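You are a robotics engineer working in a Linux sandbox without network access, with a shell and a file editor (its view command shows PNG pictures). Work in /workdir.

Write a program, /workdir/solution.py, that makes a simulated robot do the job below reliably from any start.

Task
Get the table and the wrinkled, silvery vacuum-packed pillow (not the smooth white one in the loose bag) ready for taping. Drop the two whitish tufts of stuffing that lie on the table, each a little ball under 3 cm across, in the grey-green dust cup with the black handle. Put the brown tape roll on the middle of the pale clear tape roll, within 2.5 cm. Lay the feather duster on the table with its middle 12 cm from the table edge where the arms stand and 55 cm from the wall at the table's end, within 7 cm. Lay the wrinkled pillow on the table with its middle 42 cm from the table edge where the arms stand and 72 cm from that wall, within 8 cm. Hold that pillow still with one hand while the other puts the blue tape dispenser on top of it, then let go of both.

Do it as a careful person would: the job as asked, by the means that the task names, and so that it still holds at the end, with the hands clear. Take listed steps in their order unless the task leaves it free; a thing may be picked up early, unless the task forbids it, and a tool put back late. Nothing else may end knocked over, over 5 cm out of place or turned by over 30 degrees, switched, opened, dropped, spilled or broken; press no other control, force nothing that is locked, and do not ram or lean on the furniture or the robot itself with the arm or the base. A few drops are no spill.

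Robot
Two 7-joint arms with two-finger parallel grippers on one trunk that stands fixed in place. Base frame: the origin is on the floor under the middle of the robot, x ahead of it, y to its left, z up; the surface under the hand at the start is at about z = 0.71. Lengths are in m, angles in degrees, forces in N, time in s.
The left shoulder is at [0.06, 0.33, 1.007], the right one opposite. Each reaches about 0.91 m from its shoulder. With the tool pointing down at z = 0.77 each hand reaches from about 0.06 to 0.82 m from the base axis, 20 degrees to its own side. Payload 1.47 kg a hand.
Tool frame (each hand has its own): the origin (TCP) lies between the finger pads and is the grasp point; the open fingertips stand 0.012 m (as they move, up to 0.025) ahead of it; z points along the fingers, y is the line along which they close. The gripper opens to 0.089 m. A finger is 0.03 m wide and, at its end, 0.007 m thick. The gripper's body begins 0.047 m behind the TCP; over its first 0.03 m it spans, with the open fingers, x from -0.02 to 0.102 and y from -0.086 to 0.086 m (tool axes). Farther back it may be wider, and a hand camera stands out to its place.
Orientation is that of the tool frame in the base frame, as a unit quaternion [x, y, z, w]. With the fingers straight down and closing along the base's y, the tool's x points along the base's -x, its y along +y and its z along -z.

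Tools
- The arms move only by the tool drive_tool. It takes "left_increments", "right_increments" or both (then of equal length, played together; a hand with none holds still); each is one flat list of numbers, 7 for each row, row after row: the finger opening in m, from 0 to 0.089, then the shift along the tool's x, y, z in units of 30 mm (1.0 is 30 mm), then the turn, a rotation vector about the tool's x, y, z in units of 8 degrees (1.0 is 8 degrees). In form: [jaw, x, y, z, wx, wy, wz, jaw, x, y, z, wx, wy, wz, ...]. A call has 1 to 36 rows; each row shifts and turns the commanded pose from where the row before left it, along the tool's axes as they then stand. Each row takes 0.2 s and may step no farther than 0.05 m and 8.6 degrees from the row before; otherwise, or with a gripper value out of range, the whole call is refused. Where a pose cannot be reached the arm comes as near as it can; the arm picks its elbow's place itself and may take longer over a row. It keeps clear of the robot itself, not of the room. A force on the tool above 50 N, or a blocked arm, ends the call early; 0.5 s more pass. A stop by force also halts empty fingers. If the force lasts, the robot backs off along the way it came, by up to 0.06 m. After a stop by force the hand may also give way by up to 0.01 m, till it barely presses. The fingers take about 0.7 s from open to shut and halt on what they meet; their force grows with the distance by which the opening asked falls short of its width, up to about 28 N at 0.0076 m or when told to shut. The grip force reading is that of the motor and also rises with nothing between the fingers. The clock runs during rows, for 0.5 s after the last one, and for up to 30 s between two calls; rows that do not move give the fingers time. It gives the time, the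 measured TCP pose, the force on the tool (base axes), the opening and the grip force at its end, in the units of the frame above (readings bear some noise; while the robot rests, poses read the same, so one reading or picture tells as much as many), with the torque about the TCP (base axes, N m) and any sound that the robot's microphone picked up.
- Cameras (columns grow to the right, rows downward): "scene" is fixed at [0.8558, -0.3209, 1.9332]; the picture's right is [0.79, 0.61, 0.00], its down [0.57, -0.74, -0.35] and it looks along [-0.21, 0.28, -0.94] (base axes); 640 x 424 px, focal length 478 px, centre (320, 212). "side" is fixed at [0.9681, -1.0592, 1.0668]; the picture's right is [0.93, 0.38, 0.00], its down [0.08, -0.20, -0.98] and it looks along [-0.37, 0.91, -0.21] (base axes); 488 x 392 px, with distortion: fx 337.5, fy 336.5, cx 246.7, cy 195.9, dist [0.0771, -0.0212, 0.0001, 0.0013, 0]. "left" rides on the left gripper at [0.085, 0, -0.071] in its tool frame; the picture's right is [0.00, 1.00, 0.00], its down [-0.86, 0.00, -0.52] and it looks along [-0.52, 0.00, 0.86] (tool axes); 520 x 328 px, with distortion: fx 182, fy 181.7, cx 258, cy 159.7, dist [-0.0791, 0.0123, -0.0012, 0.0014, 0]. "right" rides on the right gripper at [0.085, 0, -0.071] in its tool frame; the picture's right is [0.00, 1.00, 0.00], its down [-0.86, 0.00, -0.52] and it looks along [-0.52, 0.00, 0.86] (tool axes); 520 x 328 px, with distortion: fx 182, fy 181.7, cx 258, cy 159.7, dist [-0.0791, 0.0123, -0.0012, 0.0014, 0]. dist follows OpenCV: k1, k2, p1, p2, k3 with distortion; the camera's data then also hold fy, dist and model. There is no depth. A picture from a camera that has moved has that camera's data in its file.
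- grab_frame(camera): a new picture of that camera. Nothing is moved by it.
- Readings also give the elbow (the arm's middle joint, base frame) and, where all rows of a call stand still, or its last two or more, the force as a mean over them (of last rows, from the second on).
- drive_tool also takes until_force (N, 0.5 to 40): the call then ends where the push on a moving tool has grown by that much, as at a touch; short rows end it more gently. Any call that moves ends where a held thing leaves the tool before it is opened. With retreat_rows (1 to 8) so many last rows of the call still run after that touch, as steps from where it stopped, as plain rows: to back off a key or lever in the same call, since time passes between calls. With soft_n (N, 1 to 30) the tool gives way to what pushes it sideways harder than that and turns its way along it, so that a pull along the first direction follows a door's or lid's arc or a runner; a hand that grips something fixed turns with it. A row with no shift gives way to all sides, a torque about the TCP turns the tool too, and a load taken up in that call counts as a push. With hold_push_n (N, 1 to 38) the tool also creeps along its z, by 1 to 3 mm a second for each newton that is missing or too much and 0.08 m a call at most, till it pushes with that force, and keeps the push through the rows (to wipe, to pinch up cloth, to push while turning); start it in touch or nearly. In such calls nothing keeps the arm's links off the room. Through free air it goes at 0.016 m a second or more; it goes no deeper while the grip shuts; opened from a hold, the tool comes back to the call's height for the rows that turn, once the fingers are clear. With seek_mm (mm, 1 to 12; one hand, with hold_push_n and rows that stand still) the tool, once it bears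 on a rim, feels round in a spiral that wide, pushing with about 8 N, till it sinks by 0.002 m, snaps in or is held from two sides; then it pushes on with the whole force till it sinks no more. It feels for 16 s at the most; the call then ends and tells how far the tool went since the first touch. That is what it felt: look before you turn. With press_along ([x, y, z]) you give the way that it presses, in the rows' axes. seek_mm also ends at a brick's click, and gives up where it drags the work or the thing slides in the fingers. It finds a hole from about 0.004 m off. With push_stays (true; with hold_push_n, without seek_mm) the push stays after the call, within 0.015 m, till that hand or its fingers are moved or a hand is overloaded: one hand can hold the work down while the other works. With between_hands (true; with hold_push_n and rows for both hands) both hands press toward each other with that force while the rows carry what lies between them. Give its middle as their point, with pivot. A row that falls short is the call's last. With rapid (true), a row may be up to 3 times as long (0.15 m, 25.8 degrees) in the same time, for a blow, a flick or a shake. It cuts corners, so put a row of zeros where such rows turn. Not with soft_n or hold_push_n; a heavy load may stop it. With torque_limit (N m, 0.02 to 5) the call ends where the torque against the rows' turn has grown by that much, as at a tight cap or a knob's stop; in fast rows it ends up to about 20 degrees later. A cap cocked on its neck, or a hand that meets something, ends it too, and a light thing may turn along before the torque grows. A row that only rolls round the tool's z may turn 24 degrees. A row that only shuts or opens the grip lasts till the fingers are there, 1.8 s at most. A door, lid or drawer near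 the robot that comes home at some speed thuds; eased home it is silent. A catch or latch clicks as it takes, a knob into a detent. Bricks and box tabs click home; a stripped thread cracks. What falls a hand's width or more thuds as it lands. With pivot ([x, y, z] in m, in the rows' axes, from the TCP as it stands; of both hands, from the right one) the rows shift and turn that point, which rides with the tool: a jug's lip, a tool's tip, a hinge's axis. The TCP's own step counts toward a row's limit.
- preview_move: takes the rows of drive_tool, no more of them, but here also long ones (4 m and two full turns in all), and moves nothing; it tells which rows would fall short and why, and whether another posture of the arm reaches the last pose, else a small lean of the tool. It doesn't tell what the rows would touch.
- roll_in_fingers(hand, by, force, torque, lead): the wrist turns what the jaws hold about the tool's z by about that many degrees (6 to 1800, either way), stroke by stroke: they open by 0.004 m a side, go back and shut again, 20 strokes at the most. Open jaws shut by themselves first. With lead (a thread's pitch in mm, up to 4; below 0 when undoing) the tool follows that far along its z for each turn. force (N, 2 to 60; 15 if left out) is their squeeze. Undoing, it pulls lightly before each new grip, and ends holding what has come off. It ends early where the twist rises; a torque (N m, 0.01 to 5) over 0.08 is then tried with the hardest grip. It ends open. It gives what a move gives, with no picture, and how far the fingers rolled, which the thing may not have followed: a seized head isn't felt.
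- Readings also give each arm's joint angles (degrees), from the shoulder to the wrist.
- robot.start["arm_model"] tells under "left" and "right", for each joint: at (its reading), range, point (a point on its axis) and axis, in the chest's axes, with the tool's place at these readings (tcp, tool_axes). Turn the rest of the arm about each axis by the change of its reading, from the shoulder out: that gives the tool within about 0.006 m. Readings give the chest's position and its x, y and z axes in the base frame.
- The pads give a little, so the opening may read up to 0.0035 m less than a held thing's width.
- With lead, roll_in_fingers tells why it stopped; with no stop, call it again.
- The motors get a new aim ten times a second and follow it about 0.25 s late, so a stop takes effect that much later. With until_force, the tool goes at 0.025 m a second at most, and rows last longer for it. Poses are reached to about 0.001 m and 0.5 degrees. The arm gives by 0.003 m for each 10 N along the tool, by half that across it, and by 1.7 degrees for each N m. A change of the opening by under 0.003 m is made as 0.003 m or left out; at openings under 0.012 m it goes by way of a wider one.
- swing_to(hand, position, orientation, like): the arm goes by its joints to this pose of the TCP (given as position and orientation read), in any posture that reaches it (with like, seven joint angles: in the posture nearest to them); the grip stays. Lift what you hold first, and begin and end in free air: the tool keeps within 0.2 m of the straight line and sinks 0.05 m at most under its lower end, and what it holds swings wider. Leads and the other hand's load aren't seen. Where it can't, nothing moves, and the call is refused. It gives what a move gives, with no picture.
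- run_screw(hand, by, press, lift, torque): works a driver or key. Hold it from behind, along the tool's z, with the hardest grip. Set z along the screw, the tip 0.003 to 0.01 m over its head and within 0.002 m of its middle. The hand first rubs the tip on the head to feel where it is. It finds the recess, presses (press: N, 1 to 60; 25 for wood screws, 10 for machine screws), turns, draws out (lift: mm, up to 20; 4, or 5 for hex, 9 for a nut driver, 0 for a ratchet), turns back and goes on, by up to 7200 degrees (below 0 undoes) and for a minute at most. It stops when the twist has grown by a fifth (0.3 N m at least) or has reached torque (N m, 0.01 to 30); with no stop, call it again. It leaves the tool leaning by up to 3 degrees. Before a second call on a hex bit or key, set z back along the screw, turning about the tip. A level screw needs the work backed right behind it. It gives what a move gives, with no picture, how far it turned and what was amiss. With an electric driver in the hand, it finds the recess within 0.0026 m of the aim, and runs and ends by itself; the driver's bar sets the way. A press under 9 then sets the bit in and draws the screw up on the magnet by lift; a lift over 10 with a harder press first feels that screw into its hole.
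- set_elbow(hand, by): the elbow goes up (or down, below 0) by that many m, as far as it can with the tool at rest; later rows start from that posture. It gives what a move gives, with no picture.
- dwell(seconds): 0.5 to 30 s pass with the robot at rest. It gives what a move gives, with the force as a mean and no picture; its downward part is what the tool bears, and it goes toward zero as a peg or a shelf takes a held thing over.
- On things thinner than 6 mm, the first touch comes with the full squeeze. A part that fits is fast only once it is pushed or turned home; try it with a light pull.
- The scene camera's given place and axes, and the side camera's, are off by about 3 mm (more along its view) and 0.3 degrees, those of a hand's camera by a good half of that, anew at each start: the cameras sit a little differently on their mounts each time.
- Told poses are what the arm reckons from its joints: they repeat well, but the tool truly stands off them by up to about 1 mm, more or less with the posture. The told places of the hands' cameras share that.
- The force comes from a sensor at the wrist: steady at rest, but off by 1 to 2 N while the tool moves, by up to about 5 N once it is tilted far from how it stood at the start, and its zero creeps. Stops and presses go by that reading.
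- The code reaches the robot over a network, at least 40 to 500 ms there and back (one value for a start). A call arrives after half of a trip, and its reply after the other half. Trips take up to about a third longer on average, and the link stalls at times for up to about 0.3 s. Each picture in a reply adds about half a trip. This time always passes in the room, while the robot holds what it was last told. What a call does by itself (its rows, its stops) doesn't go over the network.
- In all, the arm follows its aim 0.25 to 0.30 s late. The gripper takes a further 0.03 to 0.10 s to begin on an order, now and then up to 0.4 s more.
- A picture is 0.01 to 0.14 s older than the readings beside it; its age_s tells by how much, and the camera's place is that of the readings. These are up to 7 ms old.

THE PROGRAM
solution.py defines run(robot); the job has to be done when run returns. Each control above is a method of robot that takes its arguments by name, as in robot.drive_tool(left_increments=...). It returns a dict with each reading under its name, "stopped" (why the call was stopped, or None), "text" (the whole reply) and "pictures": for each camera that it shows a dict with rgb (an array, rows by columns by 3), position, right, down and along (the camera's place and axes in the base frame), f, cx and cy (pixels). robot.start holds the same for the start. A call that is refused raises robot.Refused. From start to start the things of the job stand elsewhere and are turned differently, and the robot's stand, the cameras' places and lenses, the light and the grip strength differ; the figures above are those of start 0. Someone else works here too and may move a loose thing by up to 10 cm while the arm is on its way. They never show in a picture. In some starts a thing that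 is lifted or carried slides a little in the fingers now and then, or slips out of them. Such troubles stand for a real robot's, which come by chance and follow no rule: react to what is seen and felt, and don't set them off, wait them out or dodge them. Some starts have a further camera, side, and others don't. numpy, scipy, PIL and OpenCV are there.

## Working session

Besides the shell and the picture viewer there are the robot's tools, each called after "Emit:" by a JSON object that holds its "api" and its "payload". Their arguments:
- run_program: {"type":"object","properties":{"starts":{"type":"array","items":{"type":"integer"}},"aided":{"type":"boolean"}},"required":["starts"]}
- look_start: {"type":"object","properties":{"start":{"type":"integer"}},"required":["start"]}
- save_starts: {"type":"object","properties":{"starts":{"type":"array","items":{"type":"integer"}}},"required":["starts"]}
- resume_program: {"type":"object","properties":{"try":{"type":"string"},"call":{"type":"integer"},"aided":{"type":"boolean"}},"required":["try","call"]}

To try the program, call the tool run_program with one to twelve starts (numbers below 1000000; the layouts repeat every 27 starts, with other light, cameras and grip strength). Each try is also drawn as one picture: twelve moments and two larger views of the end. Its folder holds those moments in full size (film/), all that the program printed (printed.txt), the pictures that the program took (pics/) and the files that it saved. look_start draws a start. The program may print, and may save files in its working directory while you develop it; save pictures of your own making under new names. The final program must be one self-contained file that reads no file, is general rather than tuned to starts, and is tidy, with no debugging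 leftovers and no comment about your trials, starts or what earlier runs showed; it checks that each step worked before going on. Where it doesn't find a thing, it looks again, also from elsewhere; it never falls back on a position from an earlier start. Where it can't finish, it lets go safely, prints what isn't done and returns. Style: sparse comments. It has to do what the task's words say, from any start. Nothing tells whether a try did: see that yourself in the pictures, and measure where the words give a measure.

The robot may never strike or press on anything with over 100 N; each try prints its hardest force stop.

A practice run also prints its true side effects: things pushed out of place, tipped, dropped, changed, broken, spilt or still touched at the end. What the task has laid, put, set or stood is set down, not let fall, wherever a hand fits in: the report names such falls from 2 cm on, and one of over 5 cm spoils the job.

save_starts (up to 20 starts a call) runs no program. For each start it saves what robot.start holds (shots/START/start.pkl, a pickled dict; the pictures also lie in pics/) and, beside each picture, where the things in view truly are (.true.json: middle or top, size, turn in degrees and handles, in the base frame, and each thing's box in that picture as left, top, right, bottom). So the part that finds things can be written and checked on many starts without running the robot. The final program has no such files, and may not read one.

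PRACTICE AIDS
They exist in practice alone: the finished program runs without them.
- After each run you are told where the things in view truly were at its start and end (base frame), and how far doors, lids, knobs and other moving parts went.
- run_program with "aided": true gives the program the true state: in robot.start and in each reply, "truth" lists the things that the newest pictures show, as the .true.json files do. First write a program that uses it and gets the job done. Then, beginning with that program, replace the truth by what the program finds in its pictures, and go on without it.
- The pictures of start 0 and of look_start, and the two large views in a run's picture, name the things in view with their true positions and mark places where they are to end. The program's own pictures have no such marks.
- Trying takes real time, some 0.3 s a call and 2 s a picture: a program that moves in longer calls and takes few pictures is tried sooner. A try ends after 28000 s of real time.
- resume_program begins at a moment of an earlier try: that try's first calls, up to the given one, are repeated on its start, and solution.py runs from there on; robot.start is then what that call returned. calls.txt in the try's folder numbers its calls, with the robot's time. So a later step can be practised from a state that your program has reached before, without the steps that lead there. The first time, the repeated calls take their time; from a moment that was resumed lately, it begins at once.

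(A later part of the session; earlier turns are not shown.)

```bash
cd /workdir && cat src/30_view.py src/40_shapes.py src/50_table.py
```

```text
def lightness(rgb):
    return np.log(rgb.mean(2) + 0.05)


def warmth(rgb):
    rgb = cv2.GaussianBlur(rgb, (0, 0), 0.6)
    return (rgb[..., 0] - rgb[..., 2]) / (rgb.sum(2) + 0.15)


def redness(rgb):
    return (2 * rgb[..., 0] - rgb[..., 1] - rgb[..., 2]) / (rgb.sum(2) + 0.15)


def grain(rgb):
    light = lightness(rgb)
    detail = cv2.GaussianBlur(light, (0, 0), 0.8) - cv2.GaussianBlur(light, (0, 0), 3)
    return detail / np.sqrt(cv2.GaussianBlur(detail * detail, (0, 0), 5) + 1e-4)


def brownness(rgb):
    return np.clip((warmth(rgb) - 0.11) / 0.08, 0, 1)


def paleness(rgb):
    return np.clip((warmth(rgb) - 0.02) / 0.05, 0, 1) * (1 - cv2.dilate(brownness(rgb), np.ones((5, 5))) ** 2)


# Each channel is scaled so that a clear step in it is about 1.
CHANNELS = {
    "light": lambda rgb: lightness(rgb) / 0.25,
    "brown": brownness,
    "pale": paleness,
    "blue": lambda rgb: np.clip((-warmth(rgb) - 0.04) / 0.055, 0, 1),
    "tint": lambda rgb: redness(rgb) / 0.016,
    "grain": grain,
}


class View:
    """A picture with its camera, the table's colour cast taken out and the robot masked."""

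    def __init__(self, picture, camera):
        self.camera = camera
        self.origin = np.array(picture["position"], float)
        self.axes = np.array([picture["right"], picture["down"], picture["along"]], float)
        self.focal = np.array([picture["f"], picture.get("fy", picture["f"])], float)
        self.centre = np.array([picture["cx"], picture["cy"]], float)
        self.dist = np.array(picture.get("dist", np.zeros(5)), float)
        rgb = np.asarray(picture["rgb"], np.float32)
        pixels = rgb[::4, ::4].reshape(-1, 3)
        grey = pixels[(np.ptp(pixels, axis=1) < 0.3 * pixels.max(1)) & (pixels.min(1) > 40) & (pixels.max(1) < 245)]
        self.rgb = rgb / (np.median(grey, axis=0) if len(grey) > 50 else np.float32(128))
        self.free = np.ones(rgb.shape[:2], np.uint8)
        self.channels = {}

    def channel(self, name):
        if name not in self.channels:
            self.channels[name] = np.float32(CHANNELS[name](self.rgb))
        return self.channels[name]

    def project(self, points):
        local = (np.asarray(points, np.float32) - np.float32(self.origin)) @ np.float32(self.axes.T)
        depth = np.maximum(local[..., 2], 1e-3)
        x, y = np.clip(local[..., 0] / depth, -3, 3), np.clip(local[..., 1] / depth, -3, 3)
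        k1, k2, p1, p2, k3 = self.dist.tolist()
        r2 = x * x + y * y
        near = np.minimum(r2, 4.0)
        scale = 1 + near * (k1 + near * (k2 + near * k3))
        u = x * scale + 2 * p1 * x * y + p2 * (r2 + 2 * x * x)
        v = y * scale + p1 * (r2 + 2 * y * y) + 2 * p2 * x * y
        (fx, fy), (cx, cy) = self.focal.tolist(), self.centre.tolist()
        return fx * u + cx, fy * v + cy

    def hide(self, points, margin=3):
        """Masks the convex hull of the points."""
        points = np.asarray(points, float)
        points = points[(points - self.origin) @ self.axes[2] > 0.005]
        if len(points) > 2:
            hull = cv2.convexHull(np.stack(self.project(points), axis=-1).astype(np.int32))
            cv2.fillConvexPoly(self.free, hull, 0)
            cv2.polylines(self.free, [hull], True, 0, 2 * margin)

    def without(self, things):
        """A copy in which these things are masked too."""
        view = copy.copy(self)
        view.free = self.free.copy()
        for thing in things:
            view.hide(thing.hull())
        return view

    def sample(self, image, points):
        """The image's values at a grid of points, and which of them are in sight."""
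        u, v = self.project(points)
        seen = cv2.remap(self.free, u, v, cv2.INTER_NEAREST, borderValue=0) > 0
        return cv2.remap(image, u, v, cv2.INTER_LINEAR, borderMode=cv2.BORDER_REPLICATE), seen


class Grid:
    """A level raster over the table; rows run along x, columns along y."""

    def __init__(self, low, high, cell):
        self.low, self.cell = np.array(low, float), cell
        xs, ys = (np.arange(a, b + cell / 2, cell) for a, b in zip(low, high))
        self.xy = np.stack(np.meshgrid(xs, ys, indexing="ij"), axis=-1).astype(np.float32)

    @classmethod
    def around(cls, centre, half, cell):
        return cls(np.asarray(centre) - half, np.asarray(centre) + half, cell)

    def at(self, height):
        return np.dstack([self.xy, np.full(self.xy.shape[:2], TABLE + height, np.float32)])

    def distance(self, point):
        return np.hypot(self.xy[..., 0] - float(point[0]), self.xy[..., 1] - float(point[1]))

    def blur(self, image, sigma):
        return cv2.GaussianBlur(np.float32(image), (0, 0), sigma / self.cell)

    def disc(self, diameter):
        return cv2.getStructuringElement(cv2.MORPH_ELLIPSE, (int(diameter / self.cell / 2) * 2 + 1,) * 2)

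    def steepness(self, view, spread):
        """A weight that favours what the view sees from right above."""
        return np.exp(-0.5 * (self.distance(view.origin) / (spread * float(view.origin[2] - TABLE))) ** 2)

    def fuse(self, views, channel, height, spread=0.5):
        total, weights = 0.0, 1e-9
        for view in views:
            values, seen = view.sample(view.channel(channel), self.at(height))
            weight = seen * self.steepness(view, spread)
            total, weights = total + weight * values, weights + weight
        return np.float32(total / weights), weights > 1e-4

    def peaks(self, image, apart, count):
        """The best local maxima as (value, row, column)."""
        image, found = image.copy(), []
        for _ in range(count):
            row, column = np.unravel_index(np.argmax(image), image.shape)
            found.append((float(image[row, column]), row, column))
            image[self.distance(self.xy[row, column]) < apart] = -np.inf
        return found


def arc(centre, radius, start, end, count):
    return np.asarray(centre) + radius * heading(np.linspace(start, end, count)).T


def rim_pairs(outline, spacing, gaps):
    """Pairs (inner point, outer point, outward normal) along an anticlockwise outline."""
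    outline = np.r_[outline, outline[:1]]
    run = np.r_[0, np.cumsum(np.linalg.norm(np.diff(outline, axis=0), axis=1))]

    def along(lengths):
        return np.stack([np.interp(lengths % run[-1], run, outline[:, k]) for k in (0, 1)], axis=1)

    stops = np.arange(0, run[-1], spacing)
    normals = turned(along(stops + 0.002) - along(stops - 0.002), -90)
    normals /= np.linalg.norm(normals, axis=1, keepdims=True)
    inner, outer = np.array([gaps[k % len(gaps)] for k in range(len(stops))]).T[..., None]
    return np.stack([along(stops) - inner * normals, along(stops) + outer * normals, normals], axis=1)


def flat_pairs(pairs):
    return np.array([(high, low, (0, 0)) for high, low in pairs], float)


def cup_pairs():
    pairs = []
    for s in (-1, 1):
        for k, u in enumerate(s * np.linspace(0.018, 0.072, 7)):
            gap = (0.003, 0.007)[k % 2]
            pairs += [((u, gap), (u, -gap)), ((0.8 * u, 0.078), (0.8 * u, -0.025 - 0.008 * k))]
        for k, v in enumerate(np.linspace(-0.08, 0.04, 10)):
            pairs.append(((s * (0.013 + 0.004 * (k % 2)), v), (0, v)))
        for u in s * (0.025 + 0.0125 * np.arange(4)):
            pairs += [((u, 0.058), (u, 0.073)), ((u, 0.02), (u, 0.005)), ((u, 0.04), (u + s * 0.006, 0.04))]
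        for angle in np.radians(np.linspace(8, 80, 8)):
            rim = np.array([s * 0.082 * np.cos(angle) ** 0.75, -0.105 * np.sin(angle) ** 0.75])
            pairs.append((rim, 0.91 * rim))
    return flat_pairs(pairs)


def duster_pairs():
    plume = np.array([(-0.21, -0.036), (-0.06, -0.038), (0.01, -0.025), (0.07, -0.006),
                      (0.07, 0.006), (0.01, 0.025), (-0.06, 0.038), (-0.21, 0.036)])
    pairs = [(outer, inner) for inner, outer, _ in rim_pairs(plume, 0.007, [(0.007, 0.007), (0.01, 0.014)])]
    return flat_pairs(pairs + [((u, 0), (u, v)) for u in np.linspace(0.085, 0.19, 10) for v in (-0.022, 0.022)])


class Shape:
    """What a thing looks like from above (pairs of points with a step in one channel) and the room it takes."""

    def __init__(self, name, top, discs, channel=None, level=0.0, pairs=None, least=0.5, grip=None, jaw=None):
        self.name, self.top = name, top
        self.discs = np.array([(*disc, top)[:4] for disc in discs], float)
        self.channel, self.level, self.pairs, self.least = channel, level, pairs, least
        self.grip, self.jaw = grip, jaw
        self.round = len(discs) == 1


class Thing:
    """A shape at its place; a score of zero means that it has to be looked for again."""

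    def __init__(self, shape, place, yaw=0.0, base=0.0, score=1.0):
        self.shape, self.place, self.yaw, self.base, self.score = shape, np.array(place, float), yaw, base, score

    def point(self, local):
        return self.place + turned(local, self.yaw)

    def matches(self, other, within=0.015):
        return distance(self.place, other.place) < within and (self.shape.round or abs(wrap(self.yaw - other.yaw)) < 12)

    def discs(self):
        """Its footprint as rows of x, y, radius and height of the top."""
        discs = self.shape.discs
        return np.c_[self.point(discs[:, :2]), discs[:, 2], TABLE + self.base + discs[:, 3]]

    def hull(self):
        rims = np.concatenate([arc((x, y), radius, 0, 330, 12) for x, y, radius, _ in self.discs()])
        return np.concatenate([np.c_[rims, np.full(len(rims), TABLE + z)] for z in (0, self.base + self.shape.top)])


GAPS = [(0.002, 0.002), (0.005, 0.005), (0.009, 0.009)]
RING = rim_pairs(arc((0, 0), 0.052, 0, 355, 72), 0.0045, GAPS)
HUB = np.array([0.002, -0.032])
PLATE = np.r_[arc(HUB, 0.0405, 145, 408, 30), [(0.029, 0.02), (0.022, 0.058), (0.015, 0.068), (-0.003, 0.068),
                                                 (-0.024, 0.042), (-0.029, 0.028), (-0.0315, 0.005)]]

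CUP = Shape("dust cup", 0.123, [(u, v, 0.072) for u in (-0.014, 0.014) for v in (-0.036, 0, 0.036)],
            "light", 0.103, cup_pairs(), least=0.5)
BROWN = Shape("brown roll", 0.048, [(0, 0, 0.052)], "brown", 0.048, RING, grip=(0.008, 0.026), jaw=0.042)
PALE = Shape("pale roll", 0.048, [(0, 0, 0.052)], "pale", 0.048, RING)
DISPENSER = Shape("tape dispenser", 0.06, [(*HUB, 0.05), (-0.003, 0.018, 0.036), (0.004, 0.05, 0.022)],
                  "blue", 0.06, rim_pairs(PLATE, 0.004, [(0.002, 0.002), (0.004, 0.005), (0.005, 0.009)]),
                  least=0.42, grip=(0.005, 0.022), jaw=0.038)
DUSTER = Shape("feather duster", 0.045,
               [(u, 0, np.interp(u, [-0.06, 0.07], [0.04, 0.015])) for u in np.r_[-0.18:0.07:0.03, 0.08:0.21:0.02]],
               "light", 0.02, duster_pairs(), least=0.55, grip=(0.008, 0.06), jaw=0.085)
PILLOW = Shape("wrinkled pillow", 0.066,
               [(u, v * (1 - 0.3 * (u > 0.15)), 0.06) for u in np.linspace(-0.19, 0.19, 9) for v in (-0.07, 0, 0.07)]
               + [(u, -0.044, 0.016, 0.03) for u in (0.26, 0.28, 0.3, 0.32)])
TUFT = Shape("tuft", 0.014, [(0, 0, 0.01)], least=0.45, grip=(0.003, 0.022), jaw=0.05)


def pair_scores(image, seen, pairs, cell, pad):
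    """Summed steps and number of pairs in sight, for every cell at least `pad` cells inside the image."""
    rows, columns = image.shape[0] - 2 * pad, image.shape[1] - 2 * pad
    image = np.where(seen, image, np.float32("nan"))
    total, count = np.zeros((2, rows, columns), np.float32)
    for (a, b), (c, d) in np.rint(pairs[:, :2] / cell).astype(int) + pad:
        step = np.clip(image[a:a + rows, b:b + columns] - image[c:c + rows, d:d + columns], -1, 1)
        known = step == step
        total += np.where(known, step, 0)
        count += known
    return total, count


def padded(shape, grid):
    pad = int(np.linalg.norm(shape.pairs[:, :2], axis=-1).max() / grid.cell) + 2
    return Grid(grid.low - pad * grid.cell, np.float64(grid.xy[-1, -1]) + pad * grid.cell, grid.cell), pad


def refine(thing, views, half, cell, yaws):
    shape = thing.shape
    grid = Grid.around(thing.place, half, cell)
    wide, pad = padded(shape, grid)
    yaws = [0.0] if shape.round else thing.yaw + np.asarray(yaws)
    total, count = np.zeros((2, len(yaws), *grid.xy.shape[:2]))
    for view in views:
        image, seen = view.sample(view.channel(shape.channel), wide.at(thing.base + shape.level))
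        for k, yaw in enumerate(yaws):
            pairs = turned(shape.pairs, yaw)
            # A side wall that faces the camera hides the outline there.
            facing = ((view.origin[:2] - thing.place - pairs[:, 0]) * pairs[:, 2]).sum(1) > 0.01
            steps, known = pair_scores(image, seen, pairs[~facing], cell, pad)
            total[k] += steps
            count[k] += known
    scores = total / np.maximum(count, 0.4 * len(shape.pairs))
    smooth = ndimage.gaussian_filter(scores, (0.6, 0.8, 0.8), mode="nearest")
    k, row, column = np.unravel_index(np.argmax(smooth), scores.shape)
    return Thing(shape, grid.xy[row, column], wrap(yaws[k]), thing.base, float(scores[k, row, column]))


def fit(thing, views):
    """Refines a rough pose in the three views that are nearest to it."""
    def usable(view):
        patch = Grid.around(thing.place, 0.04, 0.02).at(thing.base + thing.shape.level)
        return view.sample(view.free, patch)[1].mean() > 0.3

    views = sorted(filter(usable, views), key=lambda view: np.linalg.norm(view.origin - [*thing.place, TABLE]))[:3]
    return refine(refine(thing, views, 0.016, 0.002, np.arange(-12, 13, 3)), views, 0.004, 0.001, np.arange(-3, 4))


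def find(shape, views, low, high, base=0.0, avoid=()):
    """The best match of the shape between two corners of the table, or None."""
    grid = Grid(low, high, 0.004)
    wide, pad = padded(shape, grid)
    image, seen = wide.fuse(views, shape.channel, base + shape.level, spread=0.35)
    yaws = [0.0] if shape.round else np.arange(0, 360, 10.0)
    scores = []
    for yaw in yaws:
        total, count = pair_scores(image, seen, turned(shape.pairs, yaw), grid.cell, pad)
        scores.append(total / np.maximum(count, 0.8 * len(shape.pairs)))
    best, which = np.max(scores, axis=0), np.argmax(scores, axis=0)
    for other in avoid:
        best[grid.distance(other.place) < 0.06] = -1
    peaks = grid.peaks(best, 0.04, 4)
    found = [fit(Thing(shape, grid.xy[row, column], yaws[which[row, column]], base), views)
             for value, row, column in peaks if value > 0.6 * peaks[0][0]]
    thing = max(found, key=lambda thing: thing.score, default=None)
    return thing if thing and thing.score > shape.least else None


def best_line(level, seen, grid, axis):
    """The long line, about square to a base axis, across which the level rises most: (unit normal, offset)."""
    level = np.where(seen, level, np.nan)
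    steps = np.clip(np.roll(level, -2, axis) - np.roll(level, 2, axis), -1, 1)[2:-2, 2:-2]
    points, steps = grid.xy[2:-2, 2:-2][np.isfinite(steps)], steps[np.isfinite(steps)]
    lines = []
    for angle in 90 * axis + np.arange(-8, 8.1, 0.5):
        offsets = points @ heading(angle)
        bins = np.rint((offsets - offsets.min()) / grid.cell).astype(int)
        means = np.bincount(bins, steps) / np.maximum(np.bincount(bins), 0.5 / grid.cell)
        lines.append((means.max(), angle, offsets.min() + means.argmax() * grid.cell))
    step, angle, offset = max(lines)
    if step < 0.25:
        raise Failed("the table's edge or the wall was not seen")
    return heading(angle), offset


class Table:
    """The table's near edge and the wall at its end."""

    def __init__(self, views):
        grid = Grid((0.0, -0.6), (0.4, 0.5), 0.003)
        light, seen = grid.fuse(views, "light", 0.0)
        level = np.clip(light, -3, -1) / 2 - grid.fuse(views, "brown", 0.0)[0]
        self.outward, self.edge = best_line(level, seen, grid, 0)
        grid = Grid((self.edge + 0.02, 0.4), (1.05, 1.0), 0.003)
        self.wallward, self.wall = best_line(*grid.fuse(views, "light", 0.0), grid, 1)

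    def from_edge(self, points):
        return np.asarray(points)[..., :2] @ self.outward - self.edge

    def from_wall(self, points):
        return self.wall - np.asarray(points)[..., :2] @ self.wallward

    def spot(self, from_edge, from_wall):
        return np.linalg.solve([self.outward, self.wallward], [self.edge + from_edge, self.wall - from_wall])

    def holds(self, points, margin):
        ahead = self.from_edge(points)
        return (ahead > margin) & (ahead < DEPTH - margin) & (self.from_wall(points) > margin)


def agreement(views, grid, height, table):
    """How well the fine texture of each camera's views agrees on a level at that height."""
    points, products, pairs = grid.at(height), 0.0, 0.0
    for camera in {view.camera for view in views}:
        total = squares = weights = weight_squares = np.float32(0)
        for view in (view for view in views if view.camera == camera):
            values, seen = view.sample(view.channel("grain"), points)
            beyond = points + (points - np.float32(view.origin)) * np.float32(height / (view.origin[2] - TABLE - height))
            weight = seen * table.holds(beyond, 0.01) * grid.steepness(view, 0.65)
            total, squares = total + weight * values, squares + (weight * values) ** 2
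            weights, weight_squares = weights + weight, weight_squares + weight ** 2
        products, pairs = products + total ** 2 - squares, pairs + weights ** 2 - weight_squares
    return grid.blur(products, 0.009) / (grid.blur(pairs, 0.009) + 0.01)


def find_pillow(views, table, low, high):
    """The large, finely wrinkled plateau that the views agree on, or None."""
    grid = Grid(low, high, 0.003)
    raised = np.max([agreement(views, grid, height, table) for height in np.arange(0.04, 0.076, 0.005)], axis=0)
    mask = np.uint8(grid.blur(raised - agreement(views, grid, 0.0, table), 0.008) > 0.2)
    labels, count = ndimage.label(cv2.morphologyEx(np.uint8(ndimage.binary_fill_holes(mask)), cv2.MORPH_OPEN, grid.disc(0.11)))
    if not count:
        return None
    points = grid.xy[labels == 1 + np.argmax(np.bincount(labels.ravel())[1:])].astype(float)
    area = len(points) * grid.cell ** 2
    axis = np.linalg.eigh(np.cov(points.T))[1][:, 1]
    pillow = Thing(PILLOW, points.mean(0), bearing(axis * np.sign(axis @ table.wallward)), score=area)
    return pillow if 0.07 < area < 0.17 else None


def find_clutter(views, table):
    """Discs over the large white bundles that are no part of the job."""
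    grid = Grid((table.edge, -1.0), (table.edge + DEPTH, table.wall + 0.05), 0.01)
    levels = []
    for view in views:
        light, seen = view.sample(cv2.blur(view.channel("light"), (7, 7)), grid.at(0.03))
        levels.append(np.where(seen & (grid.distance(view.origin) < 0.55), light, np.inf))
    dimmest = np.min(levels, axis=0)
    white = np.uint8((dimmest > 0.25) & np.isfinite(dimmest) & table.holds(grid.xy, 0.0))
    middles = grid.xy[::3, ::3][cv2.erode(white, grid.disc(0.09))[::3, ::3] > 0]
    return np.c_[middles, np.tile([0.055, TABLE + 0.15], (len(middles), 1))]


def ring_around(image, grid, radius):
    """For each cell, the twelve values on a ring around it, least first."""
    shifts = np.rint(arc((0, 0), radius, 0, 330, 12) / grid.cell).astype(int)
    return np.sort([np.roll(image, tuple(shift), (0, 1)) for shift in shifts], axis=0)


def find_tufts(views, table, low, high, count):
    """The small spots that are brighter and creamier than the table on all sides, best first."""
    grid = Grid(low, high, 0.0015)
    points = grid.at(0.006)
    total = weights = np.zeros(grid.xy.shape[:2], np.float32)
    for view in views:
        light, seen = view.sample(view.channel("light"), points)
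        light = grid.blur(cv2.medianBlur(light, 5), 0.0015)
        tint = grid.blur(view.sample(view.channel("tint"), points)[0], 0.003)
        ring = ring_around(light, grid, 0.012)
        # A glint, unlike a tuft, has a bright halo.
        halo = np.maximum(ring[6] - ring_around(light, grid, 0.022).mean(0), 0)
        signs = grid.blur(light, 0.002) - ring[-2] - 2 * halo, tint - ring_around(tint, grid, 0.014)[6]
        # Against the lamp's glare a tuft does not stand out, so such views have no say there.
        weight = cv2.erode(np.uint8(seen), grid.disc(0.024), borderValue=0) * grid.steepness(view, 0.5)
        weight *= np.clip(1 - ring.mean(0), 0.02, 1)
        total, weights = total + weight * np.clip(signs, -0.3, 1.2).mean(0), weights + weight
    scores = total / (weights + 0.15) * table.holds(grid.xy, 0.015)
    tufts = []
    for value, row, column in grid.peaks(scores, 0.018, count):
        mass = np.maximum(scores - 0.4 * value, 1e-9) * (grid.distance(grid.xy[row, column]) < 0.011)
        tufts.append(Thing(TUFT, np.tensordot(mass, grid.xy, 2) / mass.sum(), score=value))
    return tufts
```

```bash
cd /workdir && cat src/60_room.py src/70_job.py
```

```text
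def hanging(thing):
    """A thing as rows of x, y, radius and the height of its underside."""
    return np.c_[thing.discs()[:, :3], np.full(len(thing.shape.discs), TABLE + thing.base)]


def hand_body(pose, jaw, load=None):
    points = pose[:3] + gripper_points(jaw) @ tool_axes(*pose[3:]).T
    body = np.c_[points[:, :2], np.zeros(len(points)), points[:, 2]]
    return np.r_[body, hanging(load.thing(pose))] if load else body


def gaps(body, discs):
    """Sideways and upward room between each part of a body and each disc near it."""
    discs = discs[np.linalg.norm(discs[:, :2] - body[:, :2].mean(0), axis=1) < 0.6]
    sideways = np.hypot(body[:, :1] - discs[:, 0], body[:, 1:2] - discs[:, 1]) - body[:, 2:3] - discs[:, 2]
    return sideways, body[:, 3:] - discs[:, 3]


def clearance(body, discs):
    return float(np.maximum(*gaps(body, discs)).min(initial=1.0))


def spread(needs, path, slope):
    """The least profile along a path that meets each need and changes no faster than the slope."""
    steps = np.linalg.norm(np.diff(path, axis=0) * [1, 1, 0, 0.002, 0], axis=1)
    run = np.r_[0, np.cumsum(steps)]
    return np.maximum((np.asarray(needs) - slope * np.abs(run[:, None] - run)).max(1), 0)


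def offsets(radius, step):
    ticks = np.arange(-int(radius / step), int(radius / step) + 1) * step
    return [np.array(pair) for pair in itertools.product(ticks, ticks) if np.hypot(*pair) <= radius + 1e-6]


class Room:
    """Where everything is, and ways for a hand that keep clear of it."""

    def __init__(self, table, clutter, things):
        self.table, self.clutter, self.things = table, clutter, things
        self.tufts, self.fresh = [], set()

    def enter(self, thing):
        if thing.shape is TUFT:
            self.tufts.insert(0, thing)
        else:
            self.things[thing.shape] = thing

    def doubt(self, *shapes):
        for shape in set(shapes) & set(self.things):
            self.things[shape].score = 0.0

    def obstacles(self, *spared, leeway=0.0):
        things = [thing for thing in [*self.things.values(), *self.tufts] if thing.shape not in spared]
        return np.concatenate([self.clutter, *(thing.discs() + [0, 0, leeway, 0] for thing in things)])

    def in_sight(self):
        """The things that one picture can place; the pale roll comes after those that are mistaken for it."""
        stacked = BROWN in self.things and self.things[BROWN].base > 0.02
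        shapes = (CUP, BROWN, DISPENSER, DUSTER) + (() if stacked else (PALE,))
        return [self.things[shape] for shape in shapes if shape in self.things]

    def unsure(self, body):
        """The shapes that may by now be in the way of a body."""
        things = [thing for thing in self.in_sight() if thing.shape not in self.fresh]
        things += [thing for thing in self.things.values() if not thing.score]
        return [thing.shape for thing in things if clearance(body, thing.discs() + [0, 0, LEEWAY, 0]) < 0.01]

    def headroom(self, hand, pose, obstacles):
        """How much higher a pose has to be to pass over all that is near it."""
        sideways, upward = gaps(hand_body(pose, hand.jaw, hand.load), obstacles)
        return (0.025 - upward[sideways < 0.022]).max(initial=0)

    def wall_room(self, pose, body):
        wrist = pose[:3] - np.outer([0.12, 0.28], tool_axes(*pose[3:])[:, 2])
        return min((self.table.from_wall(body) - body[:, 2]).min(), self.table.from_wall(wrist).min() - 0.065)

    def reaches(self, hand, pose):
        joints = hand.linkage.posture(pose) if distance(pose, hand.linkage.shoulder) > 0.17 else None
        return joints is not None and self.table.from_wall(hand.linkage.forward(joints)[2][3]) > ELBOW_ROOM

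    def choose(self, hand, options, jaw, obstacles, load=None, hover=0.09):
        """Of options (cost, pose, ...), the cheapest with room around it that the hand reaches: (room, pose)."""
        rated = []
        for cost, pose, *_ in options:
            pose = hand.linkage.unwound(pose)
            twist = abs(pose[3] - hand.linkage.azimuth(pose))
            if twist < 145:
                body = hand_body(pose, jaw, load)
                room = min(clearance(body, obstacles), self.wall_room(pose, body))
                cramp = max(0.2 - hand.linkage.fold(raised(pose, hover / 2))[1], 0)
                rated.append((cost + 3 * max(0.03 - room, 0) + 0.01 * (twist / 145) ** 4 + cramp / 2, room, pose))
        for _, room, pose in sorted(rated, key=lambda entry: entry[0]):
            if room > 0 and self.reaches(hand, pose) and self.reaches(hand, raised(pose, hover)):
                return room, pose
        return -1.0, None

    def lookout(self, hand, pose, lift, back=0.0):
        """A safe pose over the given one, drawn back so that the camera sees past the fingers if there is room."""
        options, obstacles = [], self.obstacles(leeway=LEEWAY)
        for share in (1, 0.6, 0.3, 0):
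            option = raised(pose, lift) - [*(share * back * heading(pose[3])), 0, 0, 0]
            options.append((1 - share, raised(option, self.headroom(hand, option, obstacles))))
        chosen = self.choose(hand, options, hand.jaw, obstacles, hand.load, hover=0)[1]
        return options[-1][1] if chosen is None else chosen

    def outward_push(self, hand, pose, radius):
        """How much farther from the shoulder a pose has to be, lest the arm fold up or its elbow meet the wall."""
        spoke = np.r_[heading(hand.linkage.azimuth(pose)), 0, 0, 0]
        least = max(radius - distance(pose, hand.linkage.shoulder), 0)
        for push in least + np.arange(0, 0.15, 0.01):
            elbow, span = hand.linkage.fold(raised(pose, 0.01) + push * spoke)
            if span > 0.2 and self.table.from_wall(elbow) > ELBOW_ROOM + 0.01:
                return push
        return least

    def lifted(self, hand, poses):
        path, obstacles = polyline(poses, 0.021), self.obstacles(leeway=LEEWAY)
        path[:, 2] += spread([self.headroom(hand, pose, obstacles) for pose in path], path, 1.5)
        return path

    def route(self, hand, goal):
        """Poses up to the goal that keep off the wall and the shoulder and rise only over what is near."""
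        ends = hand.pose, hand.linkage.unwound(goal)
        path = self.lifted(hand, ends)
        radius = min(0.28, *(distance(end, hand.linkage.shoulder) for end in ends))
        pushes = spread([self.outward_push(hand, pose, radius) for pose in path], path, 1.0)
        bent = path + [[*(push * heading(hand.linkage.azimuth(pose))), 0, 0, 0] for push, pose in zip(pushes, path)]
        rooms = np.array([self.wall_room(pose, hand_body(pose, hand.jaw, hand.load)) for pose in bent])
        bent[:, :2] -= np.outer(spread(min(0.03, rooms[0], rooms[-1]) - rooms, path, 1.0), self.table.wallward)
        return thinned([ends[0], *self.lifted(hand, [path[0], *bent, path[-1]]), ends[1]])


def thinned(poses):
    """The corners of a path, without its first pose."""
    points = np.array(poses) * POSE_SCALE
    chord = points[-1] - points[0]
    along = np.clip((points - points[0]) @ chord / (chord @ chord + 1e-12), 0, 1)
    off = np.linalg.norm(points - points[0] - np.outer(along, chord), axis=1)
    if off.max() < 0.002:
        return [poses[-1]]
    return thinned(poses[:off.argmax() + 1]) + thinned(poses[off.argmax():])


def wall_grips(thing, centre, radius, angles, tips):
    """Poses with one finger inside a ring and one outside."""
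    return [(abs(lean) / 1500 + cost,
             [*(thing.point(centre) + radius * heading(angle)), tool_height(thing.base + tips, lean), angle + side, lean])
            for angle, cost in angles for side in (-90, 90) for lean in (0, 10, -10, 20, -20)]


def tuft_grips(tuft):
    """Poses that put a tuft near the lowest edge of the fingers."""
    options = []
    for lean in (0, 12, 24, 36, -10, -20):
        cos, sin = heading(lean)
        ahead = 0.026 * sin - np.sign(lean) * 0.016 * (cos - 1 / (1 + abs(lean) / 8))
        options += [(abs(lean) / 500 + abs(wrap(yaw - 20)) / 20000,
                     [*(tuft.place - ahead * heading(yaw)), tool_height(0.0004, lean), yaw, lean])
                    for yaw in range(0, 360, 15)]
    return options


def grips(thing):
    """Ways (cost, pose) to take hold of a thing."""
    if thing.shape is BROWN:
        return wall_grips(thing, (0, 0), 0.043, [(angle, 0) for angle in range(0, 360, 15)], 0.012)
    if thing.shape is DISPENSER:
        # This part of the hub is away from the brake lever and the blade.
        angles = [(thing.yaw + angle, abs(angle + 15) / 3000) for angle in range(-60, 1, 15)]
        return wall_grips(thing, HUB, 0.039, angles, 0.024)
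    if thing.shape is DUSTER:
        return [(lean / 2500 + abs(u + 0.06) / 2,
                 [*thing.point((u, 0)), tool_height(thing.base + 0.004, lean), thing.yaw + side, lean])
                for u in np.arange(-0.04, -0.18, -0.02) for side in (0, 180) for lean in (0, 10, 20, 28, 36, 44)]
    return tuft_grips(thing)


def vantages(hand, point, height):
    """Poses (cost, pose) with the camera about over a point."""
    azimuth = hand.linkage.azimuth(point)
    return [(abs(back) / 3 + abs(turn) / 9000 + abs(azimuth + turn - hand.pose[3]) / 6000 + lean / 3000,
             [*(point - back * heading(azimuth) - 0.05 * heading(azimuth + turn)), height, azimuth + turn, lean])
            for back in (0, 0.06, 0.12, 0.2, -0.07, -0.14) for turn in (0, -60, 60, -120, 120) for lean in (10, 22, 35)]


DUSTER_GOAL, PILLOW_GOAL = (0.12, 0.55), (0.42, 0.72)
PARKED = {"left": (0.38, 0.33, 1.03, 0, 10), "right": (0.38, -0.40, 1.03, 0, 10)}
SURVEY = {
    "right": [(0.36, -0.08, 0.96, 140, 12), (0.34, -0.30, 0.96, 110, 10), (0.32, -0.56, 0.96, 75, 10),
              (0.44, -0.52, 0.95, 0, 15), (0.61, -0.55, 0.95, 0, 22), (0.62, -0.32, 0.95, 0, 22),
              (0.80, -0.30, 0.96, 0, 35), (0.79, -0.08, 0.96, 0, 35), (0.61, -0.10, 0.95, 0, 22),
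              (0.44, -0.10, 0.95, 0, 15), (0.44, -0.31, 0.95, 0, 15)],
    "left": [(0.40, 0.33, 0.95, 0, 10), (0.40, 0.11, 0.95, 0, 10), (0.61, 0.11, 0.95, 0, 22),
             (0.80, 0.12, 0.96, 0, 35), (0.83, 0.33, 0.98, 0, 35), (0.62, 0.33, 0.96, 0, 22)],
}
AREA = (0.2, -0.75), (1.05, 0.72)


class Worker:
    """Looks, picks up and puts down, and keeps the room up to date."""

    def __init__(self, robot):
        self.robot, self.room, self.sweeps = robot, None, 0
        self.troubles = Failed, robot.Refused
        readings = dict(robot.start)
        self.left, self.right = Hand(robot, "left", readings), Hand(robot, "right", readings)
        self.hands = self.right, self.left

    def look(self, hand):
        view = View(self.robot.grab_frame(camera=hand.side)["pictures"][hand.side], hand.side)
        for each in self.hands:
            gripper, arm = each.parts()
            for part in gripper + ([] if each is hand else arm):
                view.hide(part)
        return view

    def travel(self, hand, pose):
        hand.move(*self.room.route(hand, pose), step=0.025 if hand.load else 0.035)

    def hover(self, hand, pose, lift, back=0.0):
        self.travel(hand, self.room.lookout(hand, pose, lift, back))

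    def park(self, hand):
        if hand.pressing:
            hand.pressing = False
            hand.set_jaw(max(hand.jaw, 0.03))
            hand.move(raised(hand.pose, 0.02), step=0.004)
        if distance(hand.pose, PARKED[hand.side]) > 0.01 or hand.pose[2] < 1.0:
            self.travel(hand, np.array(PARKED[hand.side]))

    def use(self, hand):
        other = self.left if hand is self.right else self.right
        if hand.pressing:
            self.park(hand)
        if not other.pressing:
            self.park(other)
        return hand

    def sweep(self):
        """Pictures of the whole table from both hands, every second time from other places."""
        views, shift = [], (0, -0.04 * (self.sweeps % 2), 0, 0, 0)
        self.sweeps += 1
        for hand in self.hands if self.room else ():
            self.park(hand)
        for hand in self.hands:
            hand.jaw = hand.jaw if hand.load else 0.02
            for pose in SURVEY[hand.side]:
                hand.move(np.add(pose, shift))
                views.append(self.look(hand))
            hand.move(np.array(PARKED[hand.side]))
        return views

    def survey(self):
        for hand in self.hands:
            hand.set_jaw(0.02)
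            first = raised(SURVEY[hand.side][0], 0.06)
            if not hand.swing(first):
                hand.move(first)
        views, things = self.sweep(), {}
        for shape in (CUP, BROWN, DISPENSER, PALE, DUSTER):
            thing = find(shape, views, *AREA, avoid=things.values())
            if thing:
                things[shape] = thing
        views = [view.without(things.values()) for view in views]
        table = Table(views)
        pillow = find_pillow(views, table, *AREA)
        if pillow:
            things[PILLOW] = pillow
            views = [view.without([pillow]) for view in views]
        self.room = Room(table, find_clutter(views, table), things)
        self.left.table = self.right.table = table
        self.note_tufts(views)
        for shape in (CUP, BROWN, DISPENSER, PALE, DUSTER, PILLOW):
            self.known(shape)

    def note_tufts(self, views):
        table = self.room.table
        spots = find_tufts(views, table, (table.edge, -0.7), (0.88, 0.3), 8)
        self.room.tufts = [spot for spot in spots if spot.score > 0.28]

    def known(self, shape):
        thing = self.room.things.get(shape)
        if thing and thing.score:
            return thing
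        return self.locate_pillow() if shape is PILLOW else self.locate(shape)

    def search(self, shape, views, low, high, base):
        # The other rolls have pale parts too.
        others = [thing for thing in self.room.things.values() if shape is PALE and thing.shape in (BROWN, DISPENSER)]
        return find(shape, views, low, high, base, others)

    def update(self, view, wanted=None):
        """Notes which things are in their places and which have moved; returns the wanted one if it is seen."""
        room, found = self.room, None
        for thing in room.in_sight():
            shape = thing.shape
            if not thing.score or (shape is not wanted and distance(view.origin, thing.place) > 0.3):
                continue
            seen = self.search(shape, [view], thing.place - 0.13, thing.place + 0.13, thing.base)
            if not seen:
                continue
            if shape is wanted and (seen.matches(thing) or seen.score > shape.least + 0.15):
                found = room.things[shape] = seen
                room.fresh.add(shape)
            elif seen.matches(thing, 0.025):
                room.fresh.add(shape)
            elif seen.score > shape.least + 0.3 and shape not in room.fresh:
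                room.things[shape] = seen
        return found

    def observe(self, hand, wanted=None):
        """Looks at the load and at what lies around; returns the wanted thing if it is seen."""
        view = self.look(hand)
        if hand.load and hand.load.shape in (BROWN, DISPENSER):
            held = fit(hand.load.thing(hand.pose), [view])
            if held.score > 0.55:
                hand.load = Load(held, hand.pose)
        if hand.load and hand.load.shape is not TUFT:
            view = view.without([hand.load.thing(hand.pose)])
        return self.update(view, wanted)

    def hand_for(self, point):
        return self.use(self.left if point[1] > -0.1 else self.right)

    def look_over(self, hand, point, height=0.95):
        pose = self.room.choose(hand, vantages(hand, np.asarray(point), height), hand.jaw, self.room.obstacles(), hover=0)[1]
        if pose is not None:
            self.travel(hand, pose)
        return self.look(hand)

    def check_around(self, hand, body):
        """Takes a look at whatever may have been moved into the way of a body; False if nothing needs one."""
        unsure = self.room.unsure(body)
        for shape in unsure:
            thing = self.room.things[shape]
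            if thing.score and shape not in self.room.fresh:
                if not self.update(self.look_over(self.use(hand), thing.place), shape):
                    self.room.doubt(shape)
            self.known(shape)
        return bool(unsure)

    def locate(self, shape):
        """Finds a thing anew: from around its last place, then from all over the table."""
        last = self.room.things.get(shape)
        bases = {0.0, {BROWN: PALE.top, DISPENSER: 0.058, DUSTER: 0.058}.get(shape, 0.0)}

        def best(views, low, high):
            found = [self.search(shape, views, low, high, base) for base in bases]
            return max(filter(None, found), key=lambda thing: thing.score, default=None)

        thing, views = None, []
        if last:
            hand = self.hand_for(last.place)
            for shift in turned([(0, 0), (0.1, 0), (0.05, -0.1), (0.05, 0.1)], hand.linkage.azimuth(last.place)):
                views.append(self.look_over(hand, last.place + shift))
                thing = best(views, last.place - 0.2, last.place + 0.2) if len(views) > 1 else None
                if thing:
                    break
        thing = thing or best(self.sweep(), *AREA)
        if not thing:
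            raise Failed(f"the {shape.name} was not found")
        self.room.things[shape] = thing
        self.room.fresh.add(shape)
        return thing

    def locate_pillow(self):
        things, last = self.room.things, self.room.things.get(PILLOW)
        others = [thing for thing in things.values() if thing is not last and thing.base < 0.03]
        pillow, views = None, []
        if last:
            hand = self.use(self.right)
            for spots in [(-0.13, 0.06), (-0.13, -0.06), (0.13, -0.06), (0.13, 0.06)], [(0, 0.14), (-0.25, 0), (0, -0.14)]:
                views += [self.look_over(hand, last.point(spot), 0.98).without(others) for spot in spots]
                pillow = find_pillow(views, self.room.table, last.place - (0.32, 0.42), last.place + (0.32, 0.42))
                if pillow:
                    break
        if not pillow:
            pillow = find_pillow([view.without(others) for view in self.sweep()], self.room.table, *AREA)
        if not pillow:
            raise Failed("the wrinkled pillow was not found")
        things[PILLOW] = pillow
        return pillow

    def grip_pose(self, hand, thing):
        pose = self.room.choose(hand, grips(thing), thing.shape.jaw, self.grip_obstacles(thing))[1]
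        if pose is None:
            raise Failed(f"there is no room to take the {thing.shape.name}")
        return pose

    def grip_obstacles(self, thing):
        beneath = {BROWN: PALE}.get(thing.shape, PILLOW) if thing.base > 0.02 else None
        return np.r_[self.room.obstacles(thing.shape, beneath), self.pressing_hands()]

    def pressing_hands(self):
        return np.reshape([[*hand.pose[:2], 0.085, 2.0] for hand in self.hands if hand.pressing], (-1, 4))

    def descend(self, hand, pose, slack):
        """Moves over a pose and goes down to it; if it meets something more than `slack` above, it goes back up."""
        above = hand.pose[2]
        hand.move(at_height(pose, above), step=0.02)
        if hand.sink(pose[2]) and hand.pose[2] > pose[2] + slack:
            hand.move(at_height(hand.pose, above), step=0.015)
            raise Failed(f"the {hand.side} hand met something on its way down")

    def take(self, hand, thing, pose):
        """Goes down from above a thing, grips it and lifts it a little."""
        shape, above = thing.shape, hand.pose[2]
        self.descend(hand, pose, 0.006)
        if not shape.grip[0] < hand.shut() < shape.grip[1]:
            hand.set_jaw(shape.jaw)
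            hand.move(at_height(hand.pose, above), step=0.02)
            raise Missed(f"the fingers did not close on the {shape.name}")
        hand.load = Load(thing, hand.pose)
        self.room.things.pop(shape, None)
        hand.move(raised(hand.pose, 0.022), step=0.008)

    def pick(self, hand, shape):
        self.room.fresh.clear()
        for _ in range(7):
            thing = self.known(shape)
            pose = self.grip_pose(self.use(hand), thing)
            hand.jaw = shape.jaw
            self.hover(hand, pose, TABLE + thing.base + shape.top + 0.065 - pose[2])
            seen = self.observe(hand, shape)
            if not seen:
                self.room.doubt(shape)
            elif seen.matches(thing) and not self.check_around(hand, hand_body(pose, shape.jaw)):
                yaw = thing.yaw if shape.round else seen.yaw
                return self.take(hand, seen, Load(thing, pose).pose(seen.place, yaw, seen.base))
        raise Failed(f"the {shape.name} could not be placed in the picture")

    def release(self, hand):
        thing, hand.load = hand.load.thing(hand.pose), None
        hand.set_jaw(thing.shape.jaw)
        hand.move(raised(hand.pose, thing.shape.top + 0.02), step=0.012)
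        return thing

    def put(self, hand, pose):
        """Lowers the load from above until it rests, and lets go."""
        base = hand.load.thing(pose).base
        self.descend(hand, raised(pose, 0.02), 0.008)
        hand.rest()
        if not hand.land(pose[2] - 0.014, 2.5, step=0.0025):
            hand.move(raised(pose, 0.03), step=0.012)
            raise Failed(f"nothing bears the {hand.load.shape.name} there")
        thing = self.release(hand)
        thing.base = base
        self.room.enter(thing)

    def free_pose(self, hand, keep_out):
        """A pose that sets the load down on free table near the hand."""
        load, table = hand.load, self.room.table
        here = load.thing(hand.pose)
        options = []
        for shift in offsets(0.4, 0.04):
            for turn in (0, -45, 45, -90, 90):
                thing = Thing(load.shape, here.place + shift, here.yaw + turn)
                if table.holds(thing.discs(), 0.06).all() and clearance(hanging(thing), keep_out) > 0.02:
                    room = clearance(hanging(thing), np.r_[keep_out, self.room.obstacles()])
                    options.append((np.hypot(*shift) / 8 + abs(turn) / 9000 + max(0.08 - room, 0), load.pose(thing.place, thing.yaw, 0)))
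        options.sort(key=lambda option: option[0])
        return self.room.choose(hand, options[:200], load.shape.jaw, self.room.obstacles(), load)[1]

    def set_aside(self, hand, keep_out=np.zeros((0, 4))):
        for _ in range(3):
            pose = self.free_pose(hand, keep_out)
            if pose is None:
                break
            self.hover(hand, pose, 0.04)
            self.observe(hand)
            if clearance(hand_body(pose, hand.jaw, hand.load), self.room.obstacles()) > 0:
                return self.put(hand, pose)
        raise Failed(f"there is no free place for the {hand.load.shape.name}")

    def let_go(self, hand):
        """Sets the load down right where it is."""
        hand.land(hand.load.drop - 0.01, 2.5)
        thing = self.release(hand)
        self.room.enter(Thing(thing.shape, thing.place, thing.yaw, score=0.0))

    def recover(self, trouble):
        """Gets both hands empty and clear after a step went wrong."""
        self.room.doubt(PILLOW)
        for unload in (self.set_aside, self.set_aside, self.let_go, self.let_go):
            if isinstance(trouble, Slipped):
                self.room.enter(Thing(trouble.thing.shape, trouble.thing.place, trouble.thing.yaw, score=0.0))
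            try:
                for hand in sorted(self.hands, key=lambda hand: bool(hand.load)):
                    if hand.load:
                        unload(hand)
                    if not hand.pressing:
                        hand.move(raised(hand.pose, np.clip(0.87 - hand.pose[2], 0, 0.1)), step=0.02)
                    self.park(hand)
                return
            except self.troubles as further:
                trouble = further
```

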